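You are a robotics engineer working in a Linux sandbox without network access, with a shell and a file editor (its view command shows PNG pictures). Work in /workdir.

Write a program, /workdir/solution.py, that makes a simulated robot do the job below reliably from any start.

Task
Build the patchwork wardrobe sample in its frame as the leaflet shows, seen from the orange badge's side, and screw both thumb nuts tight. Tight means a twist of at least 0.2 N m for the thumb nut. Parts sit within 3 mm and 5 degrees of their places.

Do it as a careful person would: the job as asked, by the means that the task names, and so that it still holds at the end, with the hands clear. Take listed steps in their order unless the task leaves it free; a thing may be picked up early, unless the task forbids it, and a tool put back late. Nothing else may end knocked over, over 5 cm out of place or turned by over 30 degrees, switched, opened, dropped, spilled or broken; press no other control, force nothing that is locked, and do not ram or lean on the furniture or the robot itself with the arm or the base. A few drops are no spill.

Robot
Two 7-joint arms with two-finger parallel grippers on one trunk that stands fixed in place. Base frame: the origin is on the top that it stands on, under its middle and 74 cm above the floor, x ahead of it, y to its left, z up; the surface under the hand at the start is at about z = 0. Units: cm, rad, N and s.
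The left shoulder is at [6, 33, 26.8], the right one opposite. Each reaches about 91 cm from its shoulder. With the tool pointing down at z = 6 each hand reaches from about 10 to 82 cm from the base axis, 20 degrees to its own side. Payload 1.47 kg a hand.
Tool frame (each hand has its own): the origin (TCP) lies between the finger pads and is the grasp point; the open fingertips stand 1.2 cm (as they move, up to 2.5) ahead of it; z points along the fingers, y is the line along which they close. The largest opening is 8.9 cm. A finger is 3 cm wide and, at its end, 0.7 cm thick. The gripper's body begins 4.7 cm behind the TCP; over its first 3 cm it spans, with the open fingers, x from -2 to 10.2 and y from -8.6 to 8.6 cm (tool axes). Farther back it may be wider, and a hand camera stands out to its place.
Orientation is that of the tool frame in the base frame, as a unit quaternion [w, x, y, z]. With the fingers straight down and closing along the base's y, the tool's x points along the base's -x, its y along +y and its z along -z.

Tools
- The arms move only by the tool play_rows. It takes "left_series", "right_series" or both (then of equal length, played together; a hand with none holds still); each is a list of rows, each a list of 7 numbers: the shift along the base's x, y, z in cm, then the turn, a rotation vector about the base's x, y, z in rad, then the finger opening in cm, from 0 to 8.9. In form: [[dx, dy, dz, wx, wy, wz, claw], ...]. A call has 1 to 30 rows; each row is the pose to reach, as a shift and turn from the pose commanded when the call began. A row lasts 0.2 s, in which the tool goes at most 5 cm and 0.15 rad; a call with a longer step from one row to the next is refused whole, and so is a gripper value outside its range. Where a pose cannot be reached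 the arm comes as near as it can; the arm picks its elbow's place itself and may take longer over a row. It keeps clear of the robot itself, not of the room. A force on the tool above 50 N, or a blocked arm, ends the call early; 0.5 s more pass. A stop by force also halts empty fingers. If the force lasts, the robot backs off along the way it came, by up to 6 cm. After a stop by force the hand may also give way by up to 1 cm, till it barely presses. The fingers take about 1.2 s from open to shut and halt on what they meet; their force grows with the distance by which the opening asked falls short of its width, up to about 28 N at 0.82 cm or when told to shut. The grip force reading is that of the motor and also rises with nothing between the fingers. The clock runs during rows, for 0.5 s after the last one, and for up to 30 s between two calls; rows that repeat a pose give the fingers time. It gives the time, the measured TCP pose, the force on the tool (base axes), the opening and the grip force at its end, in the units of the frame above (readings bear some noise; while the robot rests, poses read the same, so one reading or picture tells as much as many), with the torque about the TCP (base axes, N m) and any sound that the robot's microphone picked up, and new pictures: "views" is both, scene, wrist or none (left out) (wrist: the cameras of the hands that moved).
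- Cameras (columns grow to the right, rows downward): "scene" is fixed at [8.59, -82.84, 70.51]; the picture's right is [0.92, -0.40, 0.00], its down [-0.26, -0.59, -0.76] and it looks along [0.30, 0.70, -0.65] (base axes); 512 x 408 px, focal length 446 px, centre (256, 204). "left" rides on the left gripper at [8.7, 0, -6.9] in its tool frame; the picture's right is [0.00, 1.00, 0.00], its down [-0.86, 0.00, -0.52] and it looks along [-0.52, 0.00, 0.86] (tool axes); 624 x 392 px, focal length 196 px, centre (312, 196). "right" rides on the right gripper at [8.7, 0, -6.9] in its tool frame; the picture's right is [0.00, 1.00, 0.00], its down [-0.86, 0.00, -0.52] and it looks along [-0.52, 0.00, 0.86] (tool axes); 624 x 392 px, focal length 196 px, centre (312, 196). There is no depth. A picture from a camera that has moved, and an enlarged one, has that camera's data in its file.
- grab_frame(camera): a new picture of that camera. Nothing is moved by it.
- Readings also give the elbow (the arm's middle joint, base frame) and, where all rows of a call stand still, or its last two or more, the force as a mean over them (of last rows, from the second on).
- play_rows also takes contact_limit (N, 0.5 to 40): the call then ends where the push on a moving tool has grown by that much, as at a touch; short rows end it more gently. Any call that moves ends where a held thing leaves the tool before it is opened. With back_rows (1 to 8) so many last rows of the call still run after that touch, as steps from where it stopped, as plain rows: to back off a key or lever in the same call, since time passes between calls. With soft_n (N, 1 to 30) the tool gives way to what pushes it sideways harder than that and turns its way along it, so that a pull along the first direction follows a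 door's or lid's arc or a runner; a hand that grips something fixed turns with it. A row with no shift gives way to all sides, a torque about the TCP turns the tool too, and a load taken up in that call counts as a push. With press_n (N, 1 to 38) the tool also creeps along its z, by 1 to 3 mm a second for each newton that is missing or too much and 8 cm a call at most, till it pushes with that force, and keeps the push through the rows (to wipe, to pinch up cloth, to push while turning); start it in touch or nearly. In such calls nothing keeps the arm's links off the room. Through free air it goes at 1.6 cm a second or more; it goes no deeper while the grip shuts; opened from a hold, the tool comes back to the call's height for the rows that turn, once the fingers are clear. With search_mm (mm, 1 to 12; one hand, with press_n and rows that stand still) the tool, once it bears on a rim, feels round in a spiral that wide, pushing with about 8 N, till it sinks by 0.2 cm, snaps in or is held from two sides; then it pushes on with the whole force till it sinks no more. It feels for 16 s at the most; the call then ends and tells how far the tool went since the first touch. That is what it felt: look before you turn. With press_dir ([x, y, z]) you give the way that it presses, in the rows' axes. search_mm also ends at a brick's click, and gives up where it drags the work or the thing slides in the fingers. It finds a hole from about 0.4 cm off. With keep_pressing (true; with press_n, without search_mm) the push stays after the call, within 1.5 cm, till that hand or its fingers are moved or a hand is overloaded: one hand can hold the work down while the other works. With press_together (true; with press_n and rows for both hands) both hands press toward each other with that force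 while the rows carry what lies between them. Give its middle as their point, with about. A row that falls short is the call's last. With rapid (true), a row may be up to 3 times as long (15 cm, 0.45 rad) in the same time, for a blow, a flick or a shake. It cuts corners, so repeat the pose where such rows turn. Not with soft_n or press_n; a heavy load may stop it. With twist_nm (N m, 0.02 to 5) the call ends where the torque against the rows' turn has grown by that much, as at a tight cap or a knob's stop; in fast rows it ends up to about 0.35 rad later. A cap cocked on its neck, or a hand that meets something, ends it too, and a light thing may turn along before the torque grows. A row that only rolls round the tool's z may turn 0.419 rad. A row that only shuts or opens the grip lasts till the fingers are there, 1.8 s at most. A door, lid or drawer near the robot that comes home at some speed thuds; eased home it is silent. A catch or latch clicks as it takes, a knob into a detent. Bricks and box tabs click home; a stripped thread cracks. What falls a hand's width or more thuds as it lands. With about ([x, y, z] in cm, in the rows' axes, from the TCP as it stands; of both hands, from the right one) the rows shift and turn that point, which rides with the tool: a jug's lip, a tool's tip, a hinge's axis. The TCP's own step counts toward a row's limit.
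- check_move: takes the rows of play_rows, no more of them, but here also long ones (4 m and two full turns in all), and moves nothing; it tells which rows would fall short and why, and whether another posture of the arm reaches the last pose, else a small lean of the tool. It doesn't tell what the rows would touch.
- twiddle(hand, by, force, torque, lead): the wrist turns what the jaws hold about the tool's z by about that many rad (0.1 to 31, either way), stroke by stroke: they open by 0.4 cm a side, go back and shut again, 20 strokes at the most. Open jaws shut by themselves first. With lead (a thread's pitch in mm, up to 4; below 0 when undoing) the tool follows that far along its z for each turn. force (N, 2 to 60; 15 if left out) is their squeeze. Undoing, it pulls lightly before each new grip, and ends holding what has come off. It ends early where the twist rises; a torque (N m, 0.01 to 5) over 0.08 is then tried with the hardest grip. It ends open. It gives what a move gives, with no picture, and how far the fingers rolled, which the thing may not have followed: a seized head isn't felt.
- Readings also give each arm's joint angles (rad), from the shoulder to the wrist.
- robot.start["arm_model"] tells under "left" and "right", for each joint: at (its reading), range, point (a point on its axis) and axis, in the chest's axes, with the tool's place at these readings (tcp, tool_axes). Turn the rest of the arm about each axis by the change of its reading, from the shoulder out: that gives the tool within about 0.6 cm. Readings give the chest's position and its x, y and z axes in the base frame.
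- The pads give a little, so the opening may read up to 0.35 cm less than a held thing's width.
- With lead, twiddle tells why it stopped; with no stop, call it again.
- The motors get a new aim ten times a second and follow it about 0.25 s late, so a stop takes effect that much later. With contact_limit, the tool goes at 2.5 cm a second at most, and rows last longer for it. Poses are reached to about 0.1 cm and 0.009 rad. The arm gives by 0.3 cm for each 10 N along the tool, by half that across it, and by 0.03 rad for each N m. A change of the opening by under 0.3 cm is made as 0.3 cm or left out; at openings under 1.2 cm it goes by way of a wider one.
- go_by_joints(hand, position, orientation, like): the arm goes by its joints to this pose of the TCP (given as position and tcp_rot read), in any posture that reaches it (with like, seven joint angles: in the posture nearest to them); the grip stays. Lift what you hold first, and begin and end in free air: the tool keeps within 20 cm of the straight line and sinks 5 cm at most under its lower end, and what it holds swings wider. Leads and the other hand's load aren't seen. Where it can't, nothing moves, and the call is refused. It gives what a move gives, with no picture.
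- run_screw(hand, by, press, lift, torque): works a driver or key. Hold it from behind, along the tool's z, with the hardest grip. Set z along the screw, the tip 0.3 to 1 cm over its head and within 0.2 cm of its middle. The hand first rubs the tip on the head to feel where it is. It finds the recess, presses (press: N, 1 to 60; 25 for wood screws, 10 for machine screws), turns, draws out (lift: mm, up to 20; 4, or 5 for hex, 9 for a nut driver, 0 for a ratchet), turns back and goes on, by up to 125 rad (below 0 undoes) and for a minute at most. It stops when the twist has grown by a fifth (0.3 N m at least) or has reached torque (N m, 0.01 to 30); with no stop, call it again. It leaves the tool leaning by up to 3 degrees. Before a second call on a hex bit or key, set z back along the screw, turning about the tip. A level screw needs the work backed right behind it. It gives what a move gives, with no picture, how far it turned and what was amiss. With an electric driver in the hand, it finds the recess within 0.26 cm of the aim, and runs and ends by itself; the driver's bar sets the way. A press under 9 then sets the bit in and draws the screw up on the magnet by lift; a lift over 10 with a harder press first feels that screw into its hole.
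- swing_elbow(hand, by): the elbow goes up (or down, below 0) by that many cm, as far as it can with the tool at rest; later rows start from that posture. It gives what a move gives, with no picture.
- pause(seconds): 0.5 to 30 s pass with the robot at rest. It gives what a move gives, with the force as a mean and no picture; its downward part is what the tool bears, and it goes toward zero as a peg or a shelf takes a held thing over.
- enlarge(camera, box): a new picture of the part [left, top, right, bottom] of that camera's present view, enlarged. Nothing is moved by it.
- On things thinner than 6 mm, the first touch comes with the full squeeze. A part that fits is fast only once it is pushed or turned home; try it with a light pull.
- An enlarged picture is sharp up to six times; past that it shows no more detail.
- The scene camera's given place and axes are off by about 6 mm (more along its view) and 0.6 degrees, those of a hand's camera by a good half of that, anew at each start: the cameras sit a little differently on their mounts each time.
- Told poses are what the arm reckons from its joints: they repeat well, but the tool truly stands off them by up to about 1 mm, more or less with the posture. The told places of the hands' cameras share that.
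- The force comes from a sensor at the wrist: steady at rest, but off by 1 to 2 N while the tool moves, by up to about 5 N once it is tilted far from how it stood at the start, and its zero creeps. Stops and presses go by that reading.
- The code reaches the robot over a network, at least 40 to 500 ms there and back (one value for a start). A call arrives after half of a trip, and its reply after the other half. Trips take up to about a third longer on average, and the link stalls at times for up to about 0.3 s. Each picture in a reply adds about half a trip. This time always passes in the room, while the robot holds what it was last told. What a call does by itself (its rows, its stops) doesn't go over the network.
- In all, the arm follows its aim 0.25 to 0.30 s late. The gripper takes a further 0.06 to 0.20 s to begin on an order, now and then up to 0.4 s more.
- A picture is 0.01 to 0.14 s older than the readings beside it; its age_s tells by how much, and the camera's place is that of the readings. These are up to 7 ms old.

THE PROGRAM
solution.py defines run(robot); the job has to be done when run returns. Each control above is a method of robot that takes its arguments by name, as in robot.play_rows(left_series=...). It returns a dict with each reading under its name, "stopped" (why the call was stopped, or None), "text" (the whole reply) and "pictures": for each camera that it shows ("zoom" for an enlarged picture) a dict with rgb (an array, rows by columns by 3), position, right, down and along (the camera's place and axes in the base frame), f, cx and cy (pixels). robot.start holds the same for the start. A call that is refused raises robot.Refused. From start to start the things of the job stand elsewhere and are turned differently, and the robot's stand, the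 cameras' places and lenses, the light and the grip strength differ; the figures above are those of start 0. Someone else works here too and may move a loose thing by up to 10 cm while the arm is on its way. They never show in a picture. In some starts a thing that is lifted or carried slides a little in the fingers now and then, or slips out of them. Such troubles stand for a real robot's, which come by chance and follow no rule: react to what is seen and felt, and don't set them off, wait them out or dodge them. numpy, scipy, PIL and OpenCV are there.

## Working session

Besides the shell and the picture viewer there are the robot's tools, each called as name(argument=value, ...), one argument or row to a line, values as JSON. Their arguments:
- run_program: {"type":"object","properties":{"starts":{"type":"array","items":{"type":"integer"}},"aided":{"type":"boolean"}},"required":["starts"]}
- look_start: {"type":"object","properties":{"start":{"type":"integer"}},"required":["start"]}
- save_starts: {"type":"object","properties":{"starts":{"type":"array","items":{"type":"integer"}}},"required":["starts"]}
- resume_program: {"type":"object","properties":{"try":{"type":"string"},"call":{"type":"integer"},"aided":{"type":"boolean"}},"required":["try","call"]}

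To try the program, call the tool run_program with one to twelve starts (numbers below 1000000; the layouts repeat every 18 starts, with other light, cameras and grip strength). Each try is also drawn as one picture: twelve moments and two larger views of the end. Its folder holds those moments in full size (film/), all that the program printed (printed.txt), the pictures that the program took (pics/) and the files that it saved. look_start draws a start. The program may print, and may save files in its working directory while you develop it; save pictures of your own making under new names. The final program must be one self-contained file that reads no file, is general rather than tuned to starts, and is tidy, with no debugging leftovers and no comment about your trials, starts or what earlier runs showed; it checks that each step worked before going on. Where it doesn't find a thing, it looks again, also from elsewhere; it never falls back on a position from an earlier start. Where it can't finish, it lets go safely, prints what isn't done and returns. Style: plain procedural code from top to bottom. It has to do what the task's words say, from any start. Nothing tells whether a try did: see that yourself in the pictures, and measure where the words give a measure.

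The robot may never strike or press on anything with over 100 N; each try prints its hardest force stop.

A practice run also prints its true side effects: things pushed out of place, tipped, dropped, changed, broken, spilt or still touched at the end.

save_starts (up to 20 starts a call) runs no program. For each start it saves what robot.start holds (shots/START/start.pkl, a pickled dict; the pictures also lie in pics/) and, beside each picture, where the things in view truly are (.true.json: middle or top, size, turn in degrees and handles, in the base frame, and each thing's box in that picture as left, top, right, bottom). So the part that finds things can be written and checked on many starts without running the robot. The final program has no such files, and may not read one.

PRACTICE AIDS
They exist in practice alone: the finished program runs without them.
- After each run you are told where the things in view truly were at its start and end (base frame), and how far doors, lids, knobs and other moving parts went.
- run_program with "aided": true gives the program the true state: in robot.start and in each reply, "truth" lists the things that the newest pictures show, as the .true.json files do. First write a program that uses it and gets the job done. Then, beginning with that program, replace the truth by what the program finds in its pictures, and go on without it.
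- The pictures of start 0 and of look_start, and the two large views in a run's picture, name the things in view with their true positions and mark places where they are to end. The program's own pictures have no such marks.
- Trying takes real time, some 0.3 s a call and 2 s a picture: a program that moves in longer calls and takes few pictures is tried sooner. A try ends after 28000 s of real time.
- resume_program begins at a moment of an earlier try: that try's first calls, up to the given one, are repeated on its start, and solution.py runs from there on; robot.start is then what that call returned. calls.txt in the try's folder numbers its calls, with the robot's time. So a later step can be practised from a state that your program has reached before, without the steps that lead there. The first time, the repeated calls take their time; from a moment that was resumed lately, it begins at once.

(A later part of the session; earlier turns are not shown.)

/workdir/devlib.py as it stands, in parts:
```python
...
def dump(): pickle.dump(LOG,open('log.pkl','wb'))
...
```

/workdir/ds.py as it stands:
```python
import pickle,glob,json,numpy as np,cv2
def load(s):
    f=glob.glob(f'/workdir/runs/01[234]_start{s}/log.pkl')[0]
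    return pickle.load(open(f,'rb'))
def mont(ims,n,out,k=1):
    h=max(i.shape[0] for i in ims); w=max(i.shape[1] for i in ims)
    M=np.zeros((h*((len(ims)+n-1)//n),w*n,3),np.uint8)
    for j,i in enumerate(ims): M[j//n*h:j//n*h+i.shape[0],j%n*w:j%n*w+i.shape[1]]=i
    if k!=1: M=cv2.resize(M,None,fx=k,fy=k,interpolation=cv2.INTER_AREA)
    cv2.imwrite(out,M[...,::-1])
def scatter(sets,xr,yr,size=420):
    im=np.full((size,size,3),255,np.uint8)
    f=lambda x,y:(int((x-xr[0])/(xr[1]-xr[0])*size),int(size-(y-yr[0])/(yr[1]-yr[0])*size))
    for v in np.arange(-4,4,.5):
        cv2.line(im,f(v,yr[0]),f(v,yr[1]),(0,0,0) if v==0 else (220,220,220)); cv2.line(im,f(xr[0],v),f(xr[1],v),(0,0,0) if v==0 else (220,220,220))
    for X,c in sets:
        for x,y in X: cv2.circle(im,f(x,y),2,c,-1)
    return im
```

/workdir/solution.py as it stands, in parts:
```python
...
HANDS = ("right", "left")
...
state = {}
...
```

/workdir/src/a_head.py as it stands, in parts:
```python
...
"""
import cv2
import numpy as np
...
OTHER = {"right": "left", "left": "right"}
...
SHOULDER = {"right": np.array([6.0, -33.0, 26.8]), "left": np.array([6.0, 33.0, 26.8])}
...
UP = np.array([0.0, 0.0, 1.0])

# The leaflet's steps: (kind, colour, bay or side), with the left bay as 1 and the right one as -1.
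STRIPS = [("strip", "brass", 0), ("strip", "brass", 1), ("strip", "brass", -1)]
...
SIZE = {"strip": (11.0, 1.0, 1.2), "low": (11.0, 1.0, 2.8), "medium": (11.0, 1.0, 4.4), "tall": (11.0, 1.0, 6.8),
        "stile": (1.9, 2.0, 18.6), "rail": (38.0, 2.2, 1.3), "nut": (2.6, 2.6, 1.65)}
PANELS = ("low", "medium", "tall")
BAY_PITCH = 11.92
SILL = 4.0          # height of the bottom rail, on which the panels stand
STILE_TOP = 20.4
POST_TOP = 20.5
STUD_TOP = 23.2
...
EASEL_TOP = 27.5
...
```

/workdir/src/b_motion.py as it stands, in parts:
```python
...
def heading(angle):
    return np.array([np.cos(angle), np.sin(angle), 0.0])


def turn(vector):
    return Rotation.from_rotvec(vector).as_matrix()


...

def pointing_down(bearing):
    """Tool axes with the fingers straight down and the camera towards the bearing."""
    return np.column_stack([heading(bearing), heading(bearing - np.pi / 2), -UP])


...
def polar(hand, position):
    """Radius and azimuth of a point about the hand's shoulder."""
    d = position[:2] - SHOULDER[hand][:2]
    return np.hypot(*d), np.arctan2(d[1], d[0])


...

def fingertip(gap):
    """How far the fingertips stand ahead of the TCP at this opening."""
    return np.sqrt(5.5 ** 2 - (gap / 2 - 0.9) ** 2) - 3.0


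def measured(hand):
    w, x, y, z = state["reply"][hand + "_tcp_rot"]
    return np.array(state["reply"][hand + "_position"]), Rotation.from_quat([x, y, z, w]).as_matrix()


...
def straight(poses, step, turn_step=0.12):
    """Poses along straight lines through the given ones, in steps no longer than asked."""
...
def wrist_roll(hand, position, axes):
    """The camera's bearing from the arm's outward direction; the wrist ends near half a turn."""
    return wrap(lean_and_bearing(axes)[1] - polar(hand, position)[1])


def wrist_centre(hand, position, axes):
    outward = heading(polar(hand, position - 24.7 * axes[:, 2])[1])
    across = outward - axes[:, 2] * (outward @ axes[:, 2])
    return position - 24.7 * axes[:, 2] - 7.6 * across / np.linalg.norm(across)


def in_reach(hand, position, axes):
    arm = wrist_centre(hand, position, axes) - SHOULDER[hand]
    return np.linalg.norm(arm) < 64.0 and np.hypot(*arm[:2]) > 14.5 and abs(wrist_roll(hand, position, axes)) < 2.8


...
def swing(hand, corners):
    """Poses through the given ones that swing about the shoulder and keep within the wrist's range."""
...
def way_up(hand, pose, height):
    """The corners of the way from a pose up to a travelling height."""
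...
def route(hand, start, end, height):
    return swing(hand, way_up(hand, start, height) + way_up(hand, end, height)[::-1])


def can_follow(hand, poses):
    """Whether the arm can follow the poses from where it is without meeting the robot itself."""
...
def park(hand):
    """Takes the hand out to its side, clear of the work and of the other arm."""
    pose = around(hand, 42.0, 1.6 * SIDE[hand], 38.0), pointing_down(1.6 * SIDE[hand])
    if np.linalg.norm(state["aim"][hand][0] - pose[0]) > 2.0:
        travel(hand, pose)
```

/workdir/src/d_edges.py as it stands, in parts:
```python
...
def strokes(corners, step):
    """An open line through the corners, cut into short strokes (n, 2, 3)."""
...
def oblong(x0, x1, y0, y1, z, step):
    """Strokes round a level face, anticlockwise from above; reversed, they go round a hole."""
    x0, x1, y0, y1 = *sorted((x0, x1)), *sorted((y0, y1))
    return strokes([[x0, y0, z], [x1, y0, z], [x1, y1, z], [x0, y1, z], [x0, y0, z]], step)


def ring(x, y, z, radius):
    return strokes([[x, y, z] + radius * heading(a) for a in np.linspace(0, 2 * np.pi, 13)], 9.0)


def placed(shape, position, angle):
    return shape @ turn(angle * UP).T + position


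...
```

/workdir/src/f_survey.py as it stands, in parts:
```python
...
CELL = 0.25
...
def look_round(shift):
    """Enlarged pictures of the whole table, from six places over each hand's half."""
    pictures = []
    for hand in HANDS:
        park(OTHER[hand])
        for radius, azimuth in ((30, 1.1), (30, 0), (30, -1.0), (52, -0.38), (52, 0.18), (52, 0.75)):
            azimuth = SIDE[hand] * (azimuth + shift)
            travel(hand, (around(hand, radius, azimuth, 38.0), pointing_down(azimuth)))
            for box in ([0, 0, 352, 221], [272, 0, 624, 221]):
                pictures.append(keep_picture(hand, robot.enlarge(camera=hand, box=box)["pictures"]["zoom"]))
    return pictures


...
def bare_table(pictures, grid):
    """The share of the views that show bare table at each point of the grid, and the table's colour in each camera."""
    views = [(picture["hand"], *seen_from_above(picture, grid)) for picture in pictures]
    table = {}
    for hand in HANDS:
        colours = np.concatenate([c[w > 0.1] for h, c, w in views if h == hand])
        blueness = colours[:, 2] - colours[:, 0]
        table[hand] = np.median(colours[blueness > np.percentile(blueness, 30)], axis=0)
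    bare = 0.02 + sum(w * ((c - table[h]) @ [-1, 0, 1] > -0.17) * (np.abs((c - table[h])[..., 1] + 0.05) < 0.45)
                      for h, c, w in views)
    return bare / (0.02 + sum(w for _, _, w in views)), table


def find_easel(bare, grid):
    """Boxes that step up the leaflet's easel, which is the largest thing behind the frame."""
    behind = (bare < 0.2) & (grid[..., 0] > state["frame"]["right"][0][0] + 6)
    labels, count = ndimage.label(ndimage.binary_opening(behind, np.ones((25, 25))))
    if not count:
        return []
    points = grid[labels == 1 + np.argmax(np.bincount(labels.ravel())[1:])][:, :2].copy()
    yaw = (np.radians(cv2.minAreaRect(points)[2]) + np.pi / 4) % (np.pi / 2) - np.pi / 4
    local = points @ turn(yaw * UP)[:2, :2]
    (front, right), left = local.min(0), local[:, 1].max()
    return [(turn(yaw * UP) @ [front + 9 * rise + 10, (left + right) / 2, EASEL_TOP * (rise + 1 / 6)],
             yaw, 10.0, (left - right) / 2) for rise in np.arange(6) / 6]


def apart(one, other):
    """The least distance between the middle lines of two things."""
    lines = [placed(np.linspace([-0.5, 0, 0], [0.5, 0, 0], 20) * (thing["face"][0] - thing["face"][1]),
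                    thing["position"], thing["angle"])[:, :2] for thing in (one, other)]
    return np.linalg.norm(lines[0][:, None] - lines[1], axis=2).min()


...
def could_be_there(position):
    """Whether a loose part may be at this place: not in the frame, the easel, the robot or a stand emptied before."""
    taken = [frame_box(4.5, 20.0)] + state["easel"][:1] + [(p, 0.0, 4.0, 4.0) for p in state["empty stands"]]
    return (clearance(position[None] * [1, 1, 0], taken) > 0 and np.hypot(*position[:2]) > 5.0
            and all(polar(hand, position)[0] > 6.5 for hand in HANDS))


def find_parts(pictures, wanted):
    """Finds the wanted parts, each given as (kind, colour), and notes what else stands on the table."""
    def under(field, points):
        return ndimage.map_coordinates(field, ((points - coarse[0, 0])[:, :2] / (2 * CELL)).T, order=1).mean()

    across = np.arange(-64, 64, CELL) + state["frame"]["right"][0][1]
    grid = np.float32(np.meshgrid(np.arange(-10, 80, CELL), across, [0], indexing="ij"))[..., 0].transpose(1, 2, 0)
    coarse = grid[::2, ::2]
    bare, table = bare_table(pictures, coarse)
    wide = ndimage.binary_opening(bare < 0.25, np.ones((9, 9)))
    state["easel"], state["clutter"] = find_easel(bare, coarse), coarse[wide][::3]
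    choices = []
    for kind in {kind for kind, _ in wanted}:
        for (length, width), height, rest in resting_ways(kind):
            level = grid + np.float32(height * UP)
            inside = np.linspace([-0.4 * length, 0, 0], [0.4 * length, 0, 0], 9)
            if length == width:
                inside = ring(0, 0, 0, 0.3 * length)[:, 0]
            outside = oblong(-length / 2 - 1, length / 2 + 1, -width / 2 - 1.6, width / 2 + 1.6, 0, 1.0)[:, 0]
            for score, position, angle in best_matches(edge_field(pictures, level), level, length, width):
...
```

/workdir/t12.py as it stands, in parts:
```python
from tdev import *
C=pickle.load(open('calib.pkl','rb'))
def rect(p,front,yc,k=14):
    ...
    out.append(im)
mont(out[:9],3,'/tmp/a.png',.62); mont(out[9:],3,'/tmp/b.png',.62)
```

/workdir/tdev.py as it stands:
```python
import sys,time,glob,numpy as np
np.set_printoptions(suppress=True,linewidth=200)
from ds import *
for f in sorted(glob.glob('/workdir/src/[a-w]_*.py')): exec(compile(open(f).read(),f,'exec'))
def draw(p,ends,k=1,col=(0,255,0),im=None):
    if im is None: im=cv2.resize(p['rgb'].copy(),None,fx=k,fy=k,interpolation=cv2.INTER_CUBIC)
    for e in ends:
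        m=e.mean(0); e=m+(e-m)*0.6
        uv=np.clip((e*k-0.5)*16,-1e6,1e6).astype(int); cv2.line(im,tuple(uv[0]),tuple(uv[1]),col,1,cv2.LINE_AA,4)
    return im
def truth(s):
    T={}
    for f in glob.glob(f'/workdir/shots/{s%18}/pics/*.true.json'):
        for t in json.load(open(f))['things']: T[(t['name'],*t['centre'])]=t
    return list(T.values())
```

View /tmp/b.png

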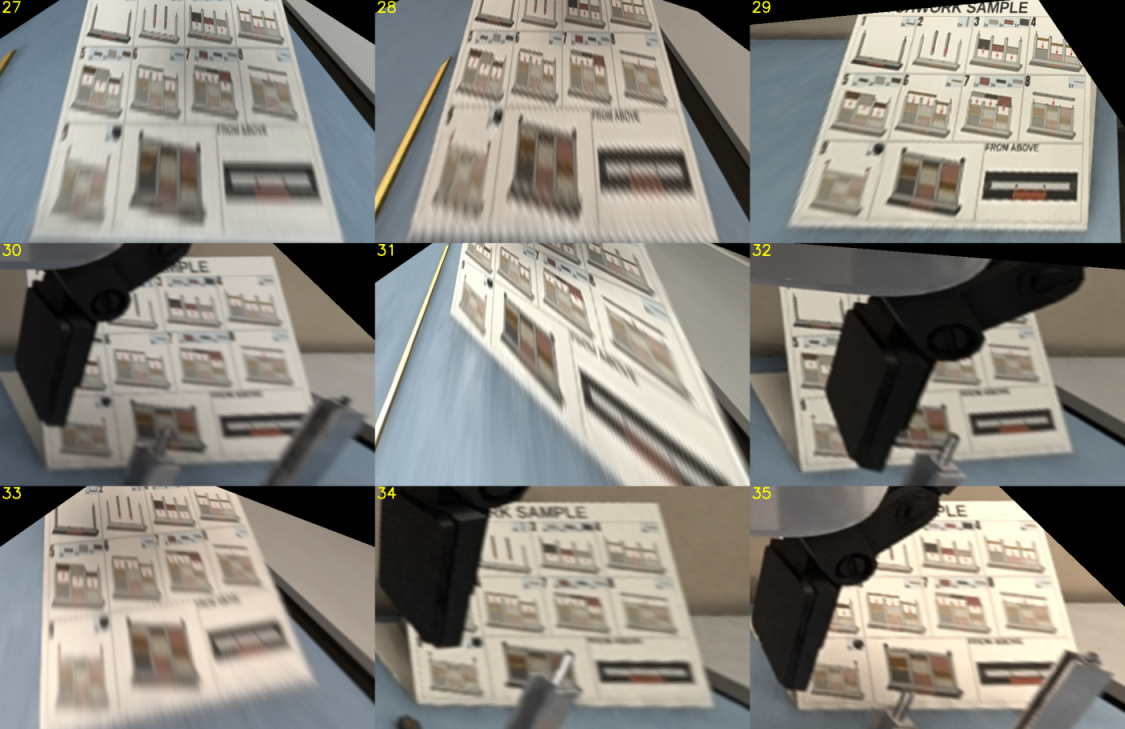

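```bash
cd /workdir
df -h . | tail -1; du -sh runs; cat build.sh; head -5 runs/015_start0/calls.txt; ls runs/009_start0 runs/009_start0/pics | head -40; cat runs/011_start0/printed.txt | tail -30 | cut -c1-400
cat > t13.py <<'E'
from tdev import *
C=pickle.load(open('calib.pkl','rb'))
out=[]
for s in (19,20,24,25,27,31):
    L=load(s)
    state.update({'mount':{h:C[s][h][:6] for h in HANDS},'frame':{h:(np.r_[C[s][h][6:8],0],C[s][h][8]) for h in HANDS},'empty stands':[]})
    pics=[p for t_,p in L if t_ in('survey','cwide')]
    across = np.arange(-75, 75, .5) + state["frame"]["right"][0][1]
    grid = np.float32(np.meshgrid(np.arange(-10, 90, .5), across, [0], indexing="ij"))[..., 0].transpose(1, 2, 0)
    bare,table=bare_table(pics,grid)
    out.append(np.repeat((bare[::-1,::-1,None]*255).astype(np.uint8),3,2))
mont(out,3,'/tmp/a.png',1.3)
E
python3 t13.py
```

```text
/dev/vda        252G  2.5G   79G   3% /
1.1G	runs
#!/bin/bash
# build.sh [extra file]  : concatenates the sources
cd /workdir; cat src/[a-w]_*.py $1 > solution.py; python3 -m pyflakes solution.py 2>/dev/null; python3 -c "import ast;ast.parse(open('solution.py').read())"
1 6.7 s play_rows
2 9.4 s play_rows
3 16.2 s play_rows
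4 18.9 s play_rows
5 19.2 s check_move
runs/009_start0:
calls.txt
film
film.png
log.pkl
pics
printed.txt
solution.py

runs/009_start0/pics:
040_right.json
040_right.png
046_right.json
046_right.png
050_right.json
050_right.png
051_zoom.json
051_zoom.png
056_left.json
056_left.png
058_left.json
058_left.png
059_zoom.json
059_zoom.png
062_right.json
062_right.png
064_zoom.json
064_zoom.png
067_right.json
067_right.png
068_zoom.json
068_zoom.png
074_right.json
074_right.png
074_scene.json
074_scene.png
077_right.json
077_right.png
077_scene.json
077_scene.png
right [40.49  4.19 26.6 ] [40.51, 4.25, 26.57] None [0.1, -0.2, -3.1] 2.21
rel (0, 0, 0) 104.8 [40.51, 4.23, 26.58] [ 1.4000e-03 -4.2000e-03 -1.5765e+00] None [0.0, -0.1, -3.1] [0.0, 0.0, 0.0] 2.21 27.9
rel (0, 0, -3.8) 106.5 [40.5, 4.24, 26.01] [ 0.0042  0.0071 -1.5764] stopped in row 5 (right hand): the force on the tool changed by as much as was asked; the commanded pose now lies on the row's line, as far along as the tool got [-0.4, -0.3, -2.0] [0.18, -0.01, 0.05] 2.21 27.8
TRY 0 0 0.8
right [40.49  3.94 26.6 ] [40.48, 3.94, 26.58] None [0.3, -0.3, -3.3] 2.21
rel (0, 0, 0) 110.8 [40.48, 3.95, 26.58] [-0.     -0.0028 -1.5595] None [0.2, -0.3, -3.5] [0.05, 0.04, 0.0] 2.21 27.7
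rel (0, 0, -3.8) 112.6 [40.51, 4.03, 25.95] [-1.4000e-03 -1.4000e-03 -1.5595e+00] stopped in row 5 (right hand): the force on the tool changed by as much as was asked; the commanded pose now lies on the row's line, as far along as the tool got [-0.1, -0.6, -3.0] [0.11, 0.05, -0.07] 2.21 27.9
TRY 0 0 0
right [40.49  3.94 26.6 ] [40.52, 3.97, 26.63] None [-0.2, 0.0, -3.1] 2.21
rel (0, 0, 0) 116.8 [40.52, 3.97, 26.63] [-1.400e-03 -1.400e-03 -1.568e+00] None [-0.1, 0.1, -3.1] [-0.02, -0.02, 0.01] 2.21 27.5
rel (0, 0, -3.8) 120.9 [40.48, 3.95, 23.23] [ 1.4000e-03 -4.2000e-03 -1.5708e+00] stopped in row 16 (right hand): the force on the tool changed by as much as was asked; the commanded pose now lies on the row's line, as far along as the tool got [0.1, 0.0, -2.1] [-0.17, 0.04, -0.03] 2.21 27.9
rel (0, 0, -3.8) 128.6 [40.49, 3.93, 23.23] [ 4.2000e-03  1.4000e-03 -1.5708e+00] stopped in row 16 (right hand): the force on the tool changed by as much as was asked; the commanded pose now lies on the row's line, as far along as the tool got [-0.5, -0.3, -2.2] [-0.08, -0.04, -0.03] 2.21 27.7
rel (0, 0, 0) 129.9 [40.5, 3.93, 23.23] [ 4.2000e-03  1.4000e-03 -1.5708e+00] None [-0.5, -0.7, -0.3] [0.09, -0.08, 0.0] 3.55 0.0
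rel (0, 0, 8) 131.5 [40.47, 3.92, 31.25] [ 4.2000e-03  1.4000e-03 -1.5736e+00] None [0.1, -0.4, -0.2] [0.05, 0.0, 0.0] 3.55 0.1
right [ 26.01 -46.49  31.  ] [25.95, -46.5, 31.0] None [-0.6, -0.2, -0.1] 3.55
right [ 26.01 -46.49   3.  ] [25.96, -46.46, 3.02] None [0.1, -0.4, -0.1] 3.55
right [ 26.01 -46.49   3.  ] [26.08, -46.5, 3.01] None [0.0, -0.5, 0.1] 3.55
rel (0, 0, 0) 140.5 [26.09, -46.51, 3.02] [ 2.0000e-03 -2.0000e-04 -2.9152e+00] None [-0.4, -0.4, 0.4] [0.05, -0.06, 0.01] 2.59 27.7
rel (0, 0, 26) 143.6 [26.11, -46.48, 28.96] [ 1.8000e-03 -2.2000e-03 -2.9152e+00] None [-0.3, -0.6, -0.6] [0.08, -0.04, 0.0] 2.59 27.5
right [ 40.49 -13.94  29.  ] [40.47, -13.98, 29.07] None [0.2, -0.6, 0.1] 2.59
right [ 40.49 -13.94  26.8 ] [40.55, -13.86, 26.75] None [0.2, -0.4, 0.3] 2.59
rel (0, 0, -2) 153.2 [40.52, -13.93, 25.41] [ 2.0000e-03 -2.0000e-03  3.1416e+00] stopped in row 9 (right hand): the force on the tool changed by as much as was asked; the commanded pose now lies on the row's line, as far along as the tool got [0.5, -0.3, 0.2] [-0.04, 0.01, 0.02] 2.59 27.7
219.4 [40.52, -13.94, 25.26] [0.1, -0.09, 0.0] 3.92 None s rolled: 18.85
strokes: 7 ['fingers rolled', 'strokes']
283.2 [40.55, -13.97, 25.1] [0.01, -0.07, -0.01] 3.79 None s rolled: 15.708
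strokes: 6 ['fingers rolled', 'strokes']
318.9 [40.55, -13.96, 25.05] [-0.01, -0.06, 0.0] 3.79 the twist at the wrist rose to the torque asked for s rolled: 2.548
strokes: 4
stopped: the twist at the wrist rose to the torque asked for ['fingers rolled', 'strokes']
rel (0, 0, 8) 322.0 [40.56, -14.03, 33.06] [ 0.0078 -0.0182  0.7561] None [-0.1, -0.3, 0.1] [0.03, -0.03, -0.01] 3.79 0.1
```

View /tmp/a.png

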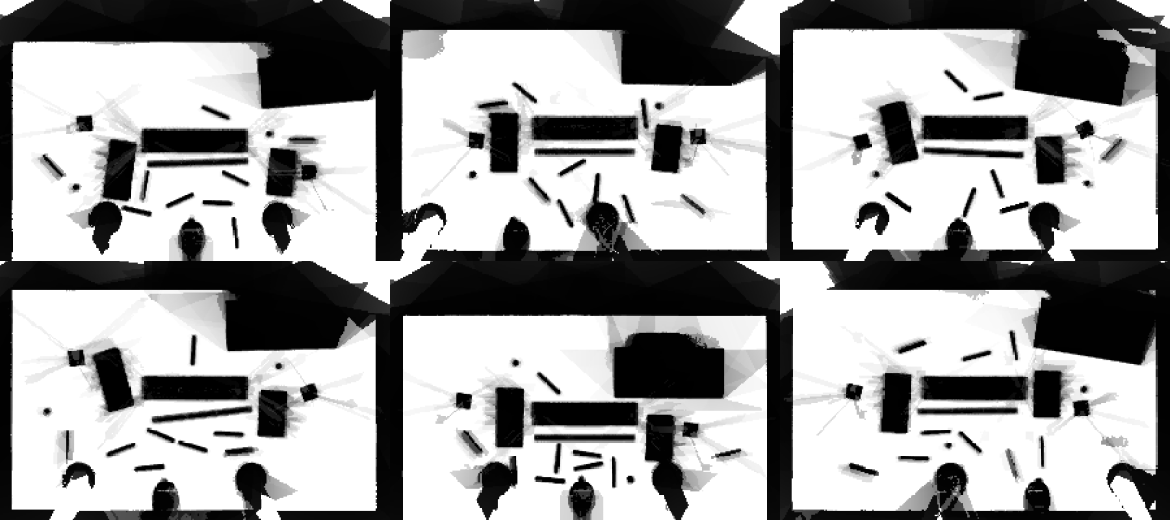

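```bash
cd /workdir; rm src/x_check.py src/x_survey.py
python3 - <<'E'
import re
s=open('src/a_head.py').read()
a=s.index("# The leaflet's steps"); b=s.index("SIZE = ")
s=s[:a]+'''# The leaflet's steps, each a list of (kind, colour, bay or side), with the left one as 1 and the right one as -1.
STRIPS = [("strip", "brass", 1), ("strip", "brass", 0), ("strip", "brass", -1)]
LEAFLET = [[("stile", "metal", 1), ("stile", "metal", -1)],
           [("tall", "dark", 1), ("medium", "red", 0), ("medium", "white", -1)], STRIPS,
           [("medium", "brown", 1), ("tall", "white", 0), ("low", "brown", -1)], STRIPS,
           [("low", "white", 1), ("low", "dark", 0), ("tall", "red", -1)],
           [("rail", "metal", 0)], [("nut", "black", 1), ("nut", "black", -1)]]
'''+s[b:]
s=s.replace('''PANELS = ("low", "medium", "tall")
''','''PANELS = ("low", "medium", "tall")
BARS = ("strip", *PANELS)
''')
open('src/a_head.py','w').write(s)

s=open('src/b_motion.py').read()
s=s.replace('''def pointing_down(bearing):''','''def compose(outer, inner):
    return outer[0] + outer[1] @ inner[0], outer[1] @ inner[1]


def inverse(pose):
    return -pose[0] @ pose[1], pose[1].T


def backed(pose, distance):
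    """The tool's pose drawn back along the fingers."""
    return pose[0] - distance * pose[1][:, 2], pose[1]


def pointing_down(bearing):''')
a=s.index("def fingertip"); b=s.index("def measured")
s=s[:a]+s[b:]
open('src/b_motion.py','w').write(s)

s=open('src/f_survey.py').read()
a=s.index("def find_easel"); b=s.index("def apart")
s=s[:a]+'''def find_easel(bare, grid):
    """Boxes that step up the leaflet's easel, whose front edge is sought behind the frame."""
    found = []
    for yaw in np.arange(-0.5, 0.5, 0.04):
        x, y, _ = np.moveaxis((grid[:101, :101] - grid[50, 50]) @ turn(yaw * UP), 2, 0)
        inside = (abs(x - 4) < 4) & (abs(y) < 21)
        rim = (abs(x - 2.5) < 5.5) & (abs(y) < 24) & ~inside
        score = cv2.filter2D(bare, -1, rim / rim.sum() - inside / inside.sum(), borderType=cv2.BORDER_CONSTANT)
        score *= grid[..., 0] > state["frame"]["right"][0][0] + 5
        found.append((score.max(), yaw, *grid.reshape(-1, 3)[score.argmax()]))
    _, yaw, *front = max(found)
    return [(front + 9.5 * heading(yaw) + EASEL_TOP * (rise + 1 / 6) * UP, yaw, 9.5 * (1 - rise), 21.0)
            for rise in np.arange(6) / 6]


'''+s[b:]
s=s.replace("bare = 0.02 + sum(","bare = sum(")
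s=s.replace('''    state["easel"], state["clutter"] = find_easel(bare, coarse), coarse[wide][::3]
''','''    state["easel"] = find_easel(bare, coarse)
    state["free spots"] = coarse[::6, ::6][ndimage.distance_transform_edt(bare > 0.4)[::6, ::6] * 2 * CELL > 6.5]
''')
s=s.replace('''        for radius, azimuth in ((30, 1.1), (30, 0), (30, -1.0), (52, -0.38), (52, 0.18), (52, 0.75)):''',
'''        for radius, azimuth in ((30, 1.6), (30, 0.8), (30, 0), (30, -0.7), (28, -1.3),
                                (52, -0.55), (52, -0.1), (52, 0.35), (52, 0.9)):''')
s=s.replace("from six places","from nine places")
open('src/f_survey.py','w').write(s)
E
cat > src/g_plan.py <<'E'
# ---------------------------------------------------------------- planning

FINGERTIP = 2.49
HOVER = 9.0
GRIP_DEPTH = {"stile": 3.6, "strip": 0.95, "rail": 1.08, "nut": 1.15, **dict.fromkeys(PANELS, 1.2)}


def opening_for(kind):
    return SIZE[kind][1] + (2.2 if kind == "stile" else 1.4)


def grip_on(kind, offset=None, lean=0.0):
    """The tool's pose in a part's own axes. Bars are taken off their middle, so that the camera clears the stiles."""
    offset = 1.2 * (kind in BARS) if offset is None else offset
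    depth = min(GRIP_DEPTH[kind], SIZE[kind][2] - 0.2 - 1.5 * abs(np.sin(lean)))
    return backed((np.array([offset, 0, -depth]), turn([0, lean, 0]) @ pointing_down(0)), FINGERTIP)


def in_frame(hand, point, angle=0.0):
    """A pose given in the frame's own axes, as this hand reckons it."""
    middle, yaw = state["frame"][hand]
    return placed(np.array(point, float), middle, yaw), turn((yaw + angle) * UP)


def frame_box(half_depth, half_length, height=STUD_TOP, y=0.0):
    return in_frame("right", [0, y, height])[0], state["frame"]["right"][1], half_depth, half_length


def obstacles(without=None):
    """Boxes for all that stands on the table, each (middle of its top, angle, half length, half width)."""
    boxes = [frame_box(4.5, 20.0, 1.8), frame_box(1.2, 19.0, 21.8), *state["easel"]]
    boxes += [frame_box(1.0, 1.0, STUD_TOP + 0.5, 1.5 * BAY_PITCH * side) for side in (-1, 1)]
    boxes += [(SHOULDER[hand] * [1, 1, 0] + 20 * UP, 0.0, 6.0, 6.0) for hand in HANDS] + [(60 * UP, 0.0, 4.0, 4.0)]
    boxes += [(place + 3.5 * UP, 0.0, 3.0, 3.0) for place in state["empty stands"]]
    for part in state["parts"]:
        if part is not without:
            length, width, _ = SIZE[part["kind"]]
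            boxes.append((part["position"] + (part["kind"] == "stile") * UP, part["angle"], length / 2, width / 2))
    return boxes


def clearance(points, boxes):
    """The least distance from points to upright boxes."""
    least = np.inf
    for top, angle, *half in boxes:
        local = (points[points[:, 2] < top[2] + 4] - top) @ turn(angle * UP)
        beyond = np.c_[np.abs(local[:, :2]) - half, local[:, 2]]
        distance = np.linalg.norm(np.maximum(beyond, 0), axis=1) + np.minimum(beyond.max(1), 0)
        least = distance.min(initial=least)
    return least


def hand_shape(opening):
    """Points on the fingers, the gripper, the camera and the wrist, in the tool's axes."""
    rises = np.arange(0, 7.3, 1.2)
    widths = opening / 2 + np.minimum(0.7 + 0.45 * rises, 4.15)
    layers = [oblong(-1.5, 1.5, -width, width, FINGERTIP - rise, 1.6) for rise, width in zip(rises, widths)]
    layers += [oblong(-x, x, -5.2, 5.2, z, 1.8) for x, z in ((2, -4.7), (2.5, -7), (3.75, -9.5), (3.75, -12))]
    layers += [oblong(2, 10.4, -2.2, 2.2, z, 1.8) for z in (-4.7, -7, -9)]
    layers += [ring(0, 0, z, 4.4) for z in np.arange(-14.5, -30, -2.5)]
    return np.concatenate(layers)[:, 0]


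def arm_underside(hand, pose):
    """Points along the underside of the forearm and the wrist, with the elbow up."""
    wrist = wrist_centre(hand, *pose)
    span = np.linalg.norm(wrist - SHOULDER[hand])
    way = (wrist - SHOULDER[hand]) / span
    along = min((span ** 2 + 29.8 ** 2 - 35.1 ** 2) / (2 * span), 29.8)
    above = (UP - way * way[2]) / np.hypot(*way[:2])
    elbow = SHOULDER[hand] + along * way + np.sqrt(29.8 ** 2 - along ** 2) * above
    line = strokes([(elbow + wrist) / 2, wrist, backed(pose, 24.7)[0]], 2.0)[:, 0]
    return np.concatenate([line + [x, y, -4.8] for x in (-2, 2) for y in (-2, 2)])


def room_along(hand, poses, shape, boxes):
    """How near the arm, with this shape at its end, comes to the boxes on its way through the poses."""
    points = [np.concatenate([shape @ axes.T + position, arm_underside(hand, (position, axes))])
              for position, axes in poses]
    return clearance(np.concatenate(points), boxes)


def cost_to_reach(hand, pose, kind, boxes):
    """A price for bringing the open hand to a pose on the table; infinite where it cannot be done."""
    hover, shape = backed(pose, HOVER), hand_shape(opening_for(kind))
    if not (in_reach(hand, *pose) and in_reach(hand, *hover)) or (shape @ pose[1][2] + pose[0][2]).min() < 0.1:
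        return np.inf
    room = room_along(hand, [pose], shape, boxes)
    if room > 0:
        way = straight([pose, hover], 3.0) + swing(hand, way_up(hand, hover, 33.0))[::2]
        room = min(room, room_along(hand, way, shape, boxes))
    return 1 / min(room, 3.0) + ((polar(hand, pose[0])[0] - 42) / 25) ** 4 if room > 0 else np.inf


def ways_to_take(part, grips):
    """All (cost, hand, the part's pose, grip) by which a part can be picked up, the best first."""
    boxes, ways = obstacles(part), []
    for hand in HANDS:
        for angle in part["angle"] + np.arange(0, 6.2, np.pi / 4 if part["kind"] == "nut" else np.pi):
            pose = part["position"], turn(angle * UP)
            ways += [(extra + cost_to_reach(hand, compose(pose, grip), part["kind"], boxes), hand, pose, grip)
                     for extra, grip in grips]
    return sorted((way for way in ways if way[0] < np.inf), key=lambda way: way[0])


def seats(hand, step):
    """The poses in the frame that a step's part may take, with the camera over a stile where it goes down between them."""
    kind, _, bay = step
    if kind == "stile":
        return [in_frame(hand, [0, bay * BAY_PITCH / 2, STILE_TOP], angle) for angle in (0, np.pi)]
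    if kind == "rail":
        return [in_frame(hand, [0, 0, POST_TOP + SIZE[kind][2]], side * np.pi / 2) for side in (-1, 1)]
    if kind == "nut":
        top = [0, 1.5 * BAY_PITCH * bay, STUD_TOP + 0.85]
        return [in_frame(hand, top, polar(hand, in_frame(hand, top)[0])[1])]
    top = [0, bay * BAY_PITCH, state["filled"][bay] + SIZE[kind][2]]
    return [in_frame(hand, top, side * np.pi / 2) for side in (-1, 1) if side != bay]


def over_seat(kind, seat):
    """The pose above its seat from which a part is set in."""
    height = STILE_TOP + 6 if kind == "stile" else STUD_TOP + 1.5 + SIZE[kind][2]
    return np.r_[seat[0][:2], height], seat[1]


def carrying_height(kind):
    return EASEL_TOP + 4 + SIZE[kind][2] - GRIP_DEPTH[kind]


def cost_to_carry(hand, part, pose, grip, goal):
    """A price for carrying a part from its place to a pose in the air."""
    kind = part["kind"]
    length, width, height = SIZE[kind]
    start, end = backed(compose(pose, grip), HOVER), compose(goal, grip)
    if not in_reach(hand, *end):
        return np.inf
    points = np.concatenate([oblong(-length / 2, length / 2, -width / 2, width / 2, z, 1.5)[:, 0]
                             for z in np.arange(-height, 0, 2.0)])
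    load = (points - grip[0]) @ grip[1]
    way, boxes = route(hand, start, end, carrying_height(kind)), obstacles(part)
    ways = [(way[:len(way) // 2], boxes), (way[len(way) // 2:], boxes[2:] if kind == "stile" else boxes)]
    room = min(room_along(hand, poses, load, near) for poses, near in ways)
    twist = abs(wrist_roll(hand, *start) - wrist_roll(hand, *end))
    return 0.5 / min(room, 1.5) + 0.03 * twist + ((polar(hand, end[0])[0] - 42) / 25) ** 4 if room > 0.3 else np.inf


def direct_plans(step, part):
    """All (cost, hand, part, its pose, grip, step, seat) that take a part straight to its seat."""
    plans = [(cost + cost_to_carry(hand, part, pose, grip, over_seat(step[0], seat)), hand, part, pose, grip, step, seat)
             for cost, hand, pose, grip in ways_to_take(part, [(0, grip_on(step[0]))]) for seat in seats(hand, step)]
    return [plan for plan in plans if plan[0] < np.inf]


def on_table(part, spot, angle):
    return dict(part, position=spot + SIZE[part["kind"]][2] * UP, angle=angle, rest="table")


def spots_for(part, step):
    """Free places on the table from which the part can be taken straight to its seat, the handiest first."""
    def awkwardness(spot):
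        return max(abs(polar(hand, spot)[0] - 42) for hand in HANDS)

    boxes = obstacles(part)
    for spot in sorted(state["free spots"], key=awkwardness)[:120]:
        for angle in np.arange(4) * np.pi / 4:
            moved = on_table(part, spot.astype(float), angle)
            line = placed(np.linspace([-0.5, 0, 0], [0.5, 0, 0], 30) * SIZE[part["kind"]][0], spot, angle)
            if clearance(line, boxes) > 4 and min(direct_plans(step, moved), default=[9], key=lambda p: p[0])[0] < 2:
                yield moved


def place_to_put(hand, part, grip, spots):
    """The first of the spots, and the part's pose there, at which this hand can set it down with this grip."""
    for moved in spots:
        for angle in (moved["angle"], moved["angle"] + np.pi):
            pose = moved["position"], turn(angle * UP)
            if cost_to_reach(hand, compose(pose, grip), part["kind"], obstacles(part)) < 2:
                return moved, pose
    return None


def can_take(hand, pose, grip):
    """Asks the robot whether the hand gets to a part, with the other hand out of its way."""
    park(OTHER[hand])
    pick = compose(pose, grip)
    return can_follow(hand, route(hand, state["aim"][hand], backed(pick, HOVER), 33.0) + [pick])


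def parts_for(step):
    return [part for part in state["parts"] if (part["kind"], part["colour"]) == step[:2]]


def plan_direct(steps):
    """The best plan for any of these steps, or None."""
    plans = [plan for step in steps for part in parts_for(step) for plan in direct_plans(step, part)]
    for _, hand, part, pose, grip, step, seat in sorted(plans, key=lambda plan: plan[0]):
        if can_take(hand, pose, grip):
            return hand, part, pose, grip, step, seat
    return None


def plan_detour(steps):
    """A way to move a part that cannot go straight to its seat to a handier spot, or None."""
    for step in steps:
        kind = step[0]
        grips = [(0.1 * abs(offset) + 2 * abs(lean), grip_on(kind, offset, lean))
                 for offset in ((1.2, -3.5, 3.5) if kind in BARS else (0,))
                 for lean in (0, 0.35, -0.35, 0.6, -0.6, 0.85, -0.85)]
        for part in parts_for(step) * (kind != "stile"):
            spots = list(islice(spots_for(part, step), 12))
            for _, hand, pose, grip in ways_to_take(part, grips):
                put = place_to_put(hand, part, grip, spots)
                if put and can_take(hand, pose, grip):
                    return hand, part, pose, grip, *put
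    return None


E
sed -i 's/^import cv2$/from itertools import islice\n\nimport cv2/' src/a_head.py
cat > t14.py <<'E'
from tdev import *
# offline: detection + planning on the dataset
C=pickle.load(open('calib.pkl','rb'))
can_take=lambda *a:True
for s in map(int,sys.argv[1:]):
    t=time.time()
    state.update({'mount':{h:C[s][h][:6] for h in HANDS},'frame':{h:(np.r_[C[s][h][6:8],0],C[s][h][8]) for h in HANDS},'empty stands':[],'filled':{1:SILL,0:SILL,-1:SILL}})
    f=f'/tmp/w{s}.pkl'
    if glob.glob(f): state.update(pickle.load(open(f,'rb')))
    else:
        pics=[p for t_,p in load(s) if t_ in('survey','cwide')]
        print('miss',find_parts(pics,[x[:2] for g in LEAFLET for x in g]))
        pickle.dump({k:state[k] for k in ('parts','easel','free spots')},open(f,'wb'))
    e=state['easel'][0]; txt=f"{s} easel {e[0][:2].round()} {e[1]:.2f} spots {len(state['free spots'])}:"
    for g in LEAFLET:
        g=list(g)
        while g:
            p=plan_direct(g)
            if p:
                hand,part,pose,grip,step,seat=p
                c=min(q[0] for q in direct_plans(step,part))
                txt+=f" {step[0][:3]}{hand[0].upper()}{c:.1f}"
                g.remove(step); state['parts']=[q for q in state['parts'] if q is not part]
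                if step[0] in BARS: state['filled'][step[2]]+=SIZE[step[0]][2]
                if step[0]=='stile': state['empty stands'].append(part['position']*[1,1,0])
                continue
            p=plan_detour(g)
            if p:
                hand,part,pose,grip,moved,put=p
                txt+=f" [{part['kind']}{part['position'][:2].round()}->{moved['position'][:2].round()} {hand[0]} lean {np.arcsin(grip[1][0,2]):.2f}]"
                state['parts']=[q for q in state['parts'] if q is not part]+[moved]
                continue
            txt+=f" FAIL{g}{[q['position'].round() for st in g for q in parts_for(st)]}"; break
    print(txt,round(time.time()-t))
E
(python3 t14.py 18 19 20 21 22 23 24 25 26 > /tmp/o1 2>&1 &  python3 t14.py 27 28 29 30 31 32 33 34 35 > /tmp/o2 2>&1; wait); cat /tmp/o1 /tmp/o2
```

```text
miss [('low', 'dark')]
Traceback (most recent call last):
  File "/workdir/t14.py", line 18, in <module>
    p=plan_direct(g)
  File "/workdir/src/g_plan.py", line 197, in plan_direct
    if can_take(hand, pose, grip):
       ~~~~~~~~^^^^^^^^^^^^^^^^^^
  File "/workdir/src/g_plan.py", line 184, in can_take
    park(OTHER[hand])
    ~~~~^^^^^^^^^^^^^
  File "/workdir/src/b_motion.py", line 192, in park
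    if np.linalg.norm(state["aim"][hand][0] - pose[0]) > 2.0:
                      ~~~~~^^^^^^^
KeyError: 'aim'
miss []
Traceback (most recent call last):
  File "/workdir/t14.py", line 18, in <module>
    p=plan_direct(g)
  File "/workdir/src/g_plan.py", line 197, in plan_direct
    if can_take(hand, pose, grip):
       ~~~~~~~~^^^^^^^^^^^^^^^^^^
  File "/workdir/src/g_plan.py", line 184, in can_take
    park(OTHER[hand])
    ~~~~^^^^^^^^^^^^^
  File "/workdir/src/b_motion.py", line 192, in park
    if np.linalg.norm(state["aim"][hand][0] - pose[0]) > 2.0:
                      ~~~~~^^^^^^^
KeyError: 'aim'
```

```bash
cd /workdir; sed -i 's/^can_take=lambda \*a:True/import tdev; tdev.can_take=lambda *a:True/' t14.py
export OMP_NUM_THREADS=1 OPENBLAS_NUM_THREADS=1; (python3 t14.py 18 19 20 21 22 23 24 25 26 > /tmp/o1 2>&1 &  python3 t14.py 27 28 29 30 31 32 33 34 35 > /tmp/o2 2>&1; wait); cat /tmp/o1 /tmp/o2
```

```text
18 easel [ 58. -32.] 0.02 spots 297: stiL0.7 stiR0.8 talL1.0 medL0.9 medL1.0 strR0.7 strL0.9 strL1.2 talR0.9 lowL1.1 medR2.3 strL0.7 strR1.3 strL2.2 talR1.0 lowR2.5 FAIL[('low', 'dark', 0)][] raiL1.5 nutL0.8 nutR1.1 4
miss [('stile', 'metal')]
19 easel [83. 35.] -0.02 spots 356: stiL0.7 FAIL[('stile', 'metal', -1)][] talL1.0 medL1.2 medR1.5 strR0.7 strL0.9 strL1.0 lowL1.0 talR1.1 medL3.0 strL0.9 [strip[  1. -16.]->[47.  4.] l lean -0.35] strL0.9 FAIL[('strip', 'brass', -1)][array([ 9., 21.,  1.])] lowR0.7 lowR0.9 talL2.4 raiR3.0 nutR0.9 [nut[18. 45.]->[47.  4.] l lean -0.35] nutL0.9 13
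miss []
20 easel [ 66. -61.] -0.02 spots 341: stiR0.7 stiR0.8 talR1.0 medR0.9 medR0.9 strR0.9 strR1.2 strL1.4 talR0.9 lowR1.0 medR1.9 [strip[ 18. -31.]->[14. -0.] l lean 0.00] strR0.7 [strip[ 46. -49.]->[14. -0.] r lean 0.35] strR0.9 [strip[ 10. -43.]->[14. -0.] r lean 0.60] strR0.9 lowR0.9 talR0.9 lowR0.9 raiR1.4 nutR0.9 nutR0.9 10
miss []
21 easel [ 66. -50.] 0.06 spots 348: stiL0.7 stiR0.7 talL1.0 medL0.9 medL1.2 strR0.7 strR0.9 strL0.9 talR1.1 lowR1.1 medL3.1 strR0.7 strL0.9 strR1.0 lowL1.1 talL2.6 [low[ 18. -45.]->[53.  5.] r lean 0.35] lowL1.0 raiR1.5 nutR0.9 nutL1.0 9
miss []
22 easel [ 65. -49.] -0.02 spots 326: stiR0.7 stiL0.8 talL1.0 medL0.9 medL1.2 strR0.7 strR0.9 strR0.9 talR0.9 lowL1.2 medR1.9 strL0.7 strL0.9 strL2.5 lowR0.9 talR0.9 lowL1.0 raiR0.9 nutR0.9 nutR1.6 9
miss []
23 easel [ 63. -57.] 0.02 spots 311: stiR0.7 stiL0.8 talL0.9 medL1.1 medR1.1 strR0.7 strR0.9 strR1.3 talR0.9 lowR1.0 medR1.9 strL0.9 strL1.8 strR7.3 talR0.9 lowR0.9 [low[ 17. -29.]->[53.  1.] l lean 0.35] lowL1.1 raiR1.0 nutL1.1 nutR1.2 9
miss []
24 easel [ 61. -43.] -0.18 spots 310: stiR0.7 stiL0.7 talL0.9 medL0.9 medL1.3 strL0.7 strL0.9 strR1.0 talR1.0 lowR1.3 [medium[ 26. -35.]->[23. -1.] l lean 0.00] medL0.8 strL1.1 [strip[12. 23.]->[23. -1.] r lean 0.00] strL0.8 FAIL[('strip', 'brass', -1)][array([ 10., -21.,   1.])] lowL0.8 lowR0.9 talR1.1 raiR1.2 nutR1.8 [nut[ 19. -49.]->[23. -1.] r lean -0.35] nutL0.8 13
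miss []
25 easel [ 64. -44.] 0.02 spots 305: stiL0.7 stiR0.7 talL0.9 medL1.0 medL1.5 strR0.7 strL0.8 strR1.0 talR0.9 lowR1.0 medR2.2 strL0.9 strL1.2 strR1.3 talR0.9 [low[ 17. -28.]->[11. -6.] l lean 0.35] lowL1.3 [low[19. 38.]->[11. -6.] l lean -0.35] lowL1.1 raiR1.1 nutR0.9 nutL0.9 10
miss []
26 easel [ 64. -36.] 0.02 spots 331: stiL0.7 stiR0.7 talL0.9 medL0.9 medL1.0 strL0.7 strL0.9 strR1.0 talR0.9 lowL1.3 medR2.1 strR0.7 strL1.2 strR1.6 lowL0.7 talR0.9 lowL1.0 raiL3.6 nutR0.9 nutL2.0 8
27 easel [ 46. -34.] -0.02 spots 286: stiL0.7 FAIL[('stile', 'metal', 1)][array([ 24., -41.,  19.])] talL0.9 medL1.0 medL1.2 strR0.7 strL1.1 strL1.2 medL2.6 talR2.7 [low[20. 42.]->[44.  1.] l lean -0.35] lowL0.9 strL1.0 strL1.4 [strip[ 6. 12.]->[44.  1.] r lean 0.00] strL0.9 lowR1.1 [tall[ 24. -30.]->[44.  1.] l lean 0.00] talL0.9 FAIL[('low', 'dark', 0)][array([10., 25.,  3.])] raiL1.5 nutL0.9 [nut[  6. -18.]->[44.  1.] l lean 0.35] nutR0.9 10
miss []
28 easel [ 65. -44.] -0.02 spots 334: stiL0.7 stiR0.7 talL1.0 medL0.9 medL1.1 strR0.7 strR0.8 strL0.9 talR0.9 lowR0.9 medR2.1 strR0.8 strR1.1 strR1.4 lowL0.9 talR0.9 [low[21. 45.]->[23. 16.] l lean 0.00] lowR0.7 raiR1.9 [nut[ 21. -48.]->[ 8. -8.] r lean -0.35] nutL1.3 [nut[22. 38.]->[ 8. -8.] l lean -0.35] nutR1.6 14
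miss []
29 easel [ 63. -50.] -0.02 spots 317: stiR0.7 stiL0.8 talL0.9 medL0.9 medL1.2 strR0.7 strL0.8 strR0.9 talR0.9 medR2.2 [low[16. 26.]->[ 53. -13.] r lean -0.35] lowR0.9 strR0.7 strL1.1 strR1.3 lowL0.8 talR1.0 [low[ 11. -48.]->[ 53. -10.] r lean -0.35] lowR0.9 raiR1.3 nutL0.9 [nut[ 50. -29.]->[ 53. -10.] r lean 0.60] nutR0.9 13
miss []
30 easel [ 57. -31.] 0.02 spots 346: stiR0.7 stiL0.7 talL1.0 medL1.1 medL1.2 strL0.7 strR1.1 strL1.3 lowL0.9 talL1.1 medL2.2 strR1.1 strL1.9 [strip[10. 17.]->[17. -7.] r lean 0.00] strL0.8 lowL0.7 talL1.1 lowR1.2 raiR1.5 nutR0.9 nutL1.2 10
miss []
31 easel [ 62. -19.] -0.18 spots 305: stiL0.7 stiL0.8 talL1.0 medL0.9 medL0.9 strL0.7 strL1.0 strR1.5 lowL0.9 talL1.0 medL1.9 strL1.9 [strip[24. 39.]->[23.  5.] l lean -0.35] strL0.9 [strip[14. 47.]->[23.  5.] l lean -0.35] strL0.9 lowL0.7 talL0.9 lowL1.2 raiL1.7 nutR1.2 [nut[19. 34.]->[23.  5.] r lean 0.00] nutL0.9 12
miss []
32 easel [ 64. -39.] 0.06 spots 311: stiL0.7 stiR0.7 talL1.0 medL0.9 medL1.1 strR0.7 strL0.8 strR0.9 talR1.1 medL3.1 [low[18. 43.]->[ 20. -11.] l lean -0.35] lowL1.0 strL0.8 strR1.1 strL1.3 lowR0.9 lowL1.0 talL2.5 raiL1.0 nutL0.9 nutR1.2 9
miss []
33 easel [ 66. -27.] 0.02 spots 352: stiL0.7 stiR0.8 talL1.0 medL0.9 medL0.9 strL0.7 strR0.9 strL0.9 lowL1.0 talR1.1 medL1.9 strL0.8 strR1.0 [strip[25. 32.]->[53. -2.] r lean 0.00] strL1.7 lowL0.7 talR0.9 [low[ 16. -23.]->[53. -2.] l lean -0.35] lowL1.7 raiL1.3 nutR1.3 [nut[18. 27.]->[53. -2.] r lean 0.00] nutL1.3 13
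miss []
34 easel [ 65. -70.] -0.02 spots 325: stiR0.7 stiR1.0 talR1.0 medR0.9 medR0.9 strR0.7 strR1.0 strR1.2 talR0.9 medR2.1 [low[ 19. -33.]->[14.  6.] l lean 0.00] lowR0.9 strL1.2 strR3.7 [strip[ 22. -42.]->[14.  6.] r lean -0.35] strR0.9 talR0.9 lowR0.9 lowR1.3 raiR1.4 nutL1.0 nutR2.3 9
miss []
35 easel [ 59. -33.] -0.02 spots 362: stiL0.7 stiR0.8 talL1.0 medL1.0 medL1.1 strL0.7 strR0.8 strL1.0 lowL0.9 talR0.9 medL2.0 strL0.9 strR1.4 strL2.2 lowR0.8 talR0.9 lowL1.0 raiR2.0 nutL0.9 [nut[  8. -22.]->[17. -1.] l lean -0.35] nutL0.9 10
```

```bash
cd /workdir; cat > t15.py <<'E'
from tdev import *
C=pickle.load(open('calib.pkl','rb'))
for s,xy in ((19,(9,21)),(24,(10,-21)),(27,(24,-41)),(27,(10,25))):
    state.update({'mount':{h:C[s][h][:6] for h in HANDS},'frame':{h:(np.r_[C[s][h][6:8],0],C[s][h][8]) for h in HANDS},'empty stands':[],'filled':{1:SILL,0:SILL,-1:SILL}})
    state.update(pickle.load(open(f'/tmp/w{s}.pkl','rb')))
    part=min(state['parts'],key=lambda p:np.hypot(*(p['position'][:2]-xy)))
    print(s,part['kind'],part['position'].round(1),round(np.degrees(part['angle'])))
    B=obstacles(part)[:13]
    for hand in HANDS:
      for a in (0,np.pi):
        row=[]
        for lean in (-.85,-.6,-.35,0,.35,.6,.85):
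            p=compose((part['position'],turn((part['angle']+a)*UP)),grip_on(part['kind'],None,lean))
            arm=wrist_centre(hand,*p)-SHOULDER[hand]
            r=[room_along(hand,[p],hand_shape(2.4),[b]) for b in B]
            row.append(f"{np.hypot(*arm[:2]):.0f}/{np.linalg.norm(arm):.0f} {wrist_roll(hand,*p):.1f} b{np.argmin(r)}:{min(r):.1f}")
        print('  ',hand[0],' | '.join(row))
E
python3 t15.py; python3 - <<'E'
import pickle
d=pickle.load(open('/workdir/shots/0/start.pkl','rb'))
for j in d['arm_model']['right']['joints'] if 'joints' in d['arm_model']['right'] else d['arm_model']['right'].items(): print(j)
E
```

```text
19 strip [ 9.  20.8  1.2] 78
   r 30/33 -0.2 b12:-3.3 | 34/34 -0.2 b12:-1.3 | 39/39 -0.2 b11:-2.6 | 47/47 -0.1 b11:-3.1 | 57/57 -0.1 b11:-4.3 | 64/64 -0.1 b11:-5.8 | 70/70 -0.1 b11:-5.7
   r 68/68 3.0 b11:-5.8 | 62/62 3.0 b11:-4.7 | 55/55 3.0 b11:-2.3 | 45/45 3.0 b12:1.7 | 36/36 3.0 b12:0.7 | 31/32 3.0 b12:-3.1 | 27/30 3.0 b12:-3.3
('at', [1.09764, -0.45221, -0.43616, 2.18533, -0.19042, 1.37497, -2.40367])
('range', [[-3.05433, 3.05433], [-2.02458, 2.05949], [-3.05433, 3.05433], [-0.05236, 3.15905], [-3.05433, 3.05433], [-1.65806, 3.10669], [-3.05433, 3.05433]])
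('point', [[6.0, -33.0, 0.0], [6.0, -33.0, 0.0], [0.17, -44.4, 26.36], [4.09, -41.6, 28.44], [31.02, -19.08, 29.22], [31.02, -19.08, 29.22], [36.65, -13.97, 19.52]])
('axis', [[0.0, 0.0, 1.0], [-0.8901, 0.4557, 0.0], [-0.1991, -0.389, 0.8995], [-0.6336, 0.7513, 0.1846], [0.7256, 0.6599, -0.1951], [-0.6729, 0.7397, -0.001], [0.0002, -0.0011, -1.0]])
('slides', [False, False, False, False, False, False, False])
('tcp', [36.65, -13.99, 4.54])
('tool_axes', [[-1.0, -0.0002, -0.0002], [-0.0002, 1.0, -0.0011], [0.0002, -0.0011, -1.0]])/workdir/src/g_plan.py:71: RuntimeWarning: invalid value encountered in sqrt
  elbow = SHOULDER[hand] + along * way + np.sqrt(29.8 ** 2 - along ** 2) * above
Traceback (most recent call last):
  File "/workdir/t15.py", line 15, in <module>
    r=[room_along(hand,[p],hand_shape(2.4),[b]) for b in B]
       ~~~~~~~~~~^^^^^^^^^^^^^^^^^^^^^^^^^^^^^^
  File "/workdir/src/g_plan.py", line 78, in room_along
    points = [np.concatenate([shape @ axes.T + position, arm_underside(hand, (position, axes))])
                                                         ~~~~~~~~~~~~~^^^^^^^^^^^^^^^^^^^^^^^^
  File "/workdir/src/g_plan.py", line 72, in arm_underside
    line = strokes([(elbow + wrist) / 2, wrist, backed(pose, 24.7)[0]], 2.0)[:, 0]
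           ~~~~~~~^^^^^^^^^^^^^^^^^^^^^^^^^^^^^^^^^^^^^^^^^^^^^^^^^^^^^^^^^^
  File "/workdir/src/d_edges.py", line 7, in strokes
    points = np.linspace(a, b, int(np.ceil(np.linalg.norm(np.subtract(b, a)) / step)) + 1)
                               ~~~^^^^^^^^^^^^^^^^^^^^^^^^^^^^^^^^^^^^^^^^^^^^^^^^^^^
ValueError: cannot convert float NaN to integer
```

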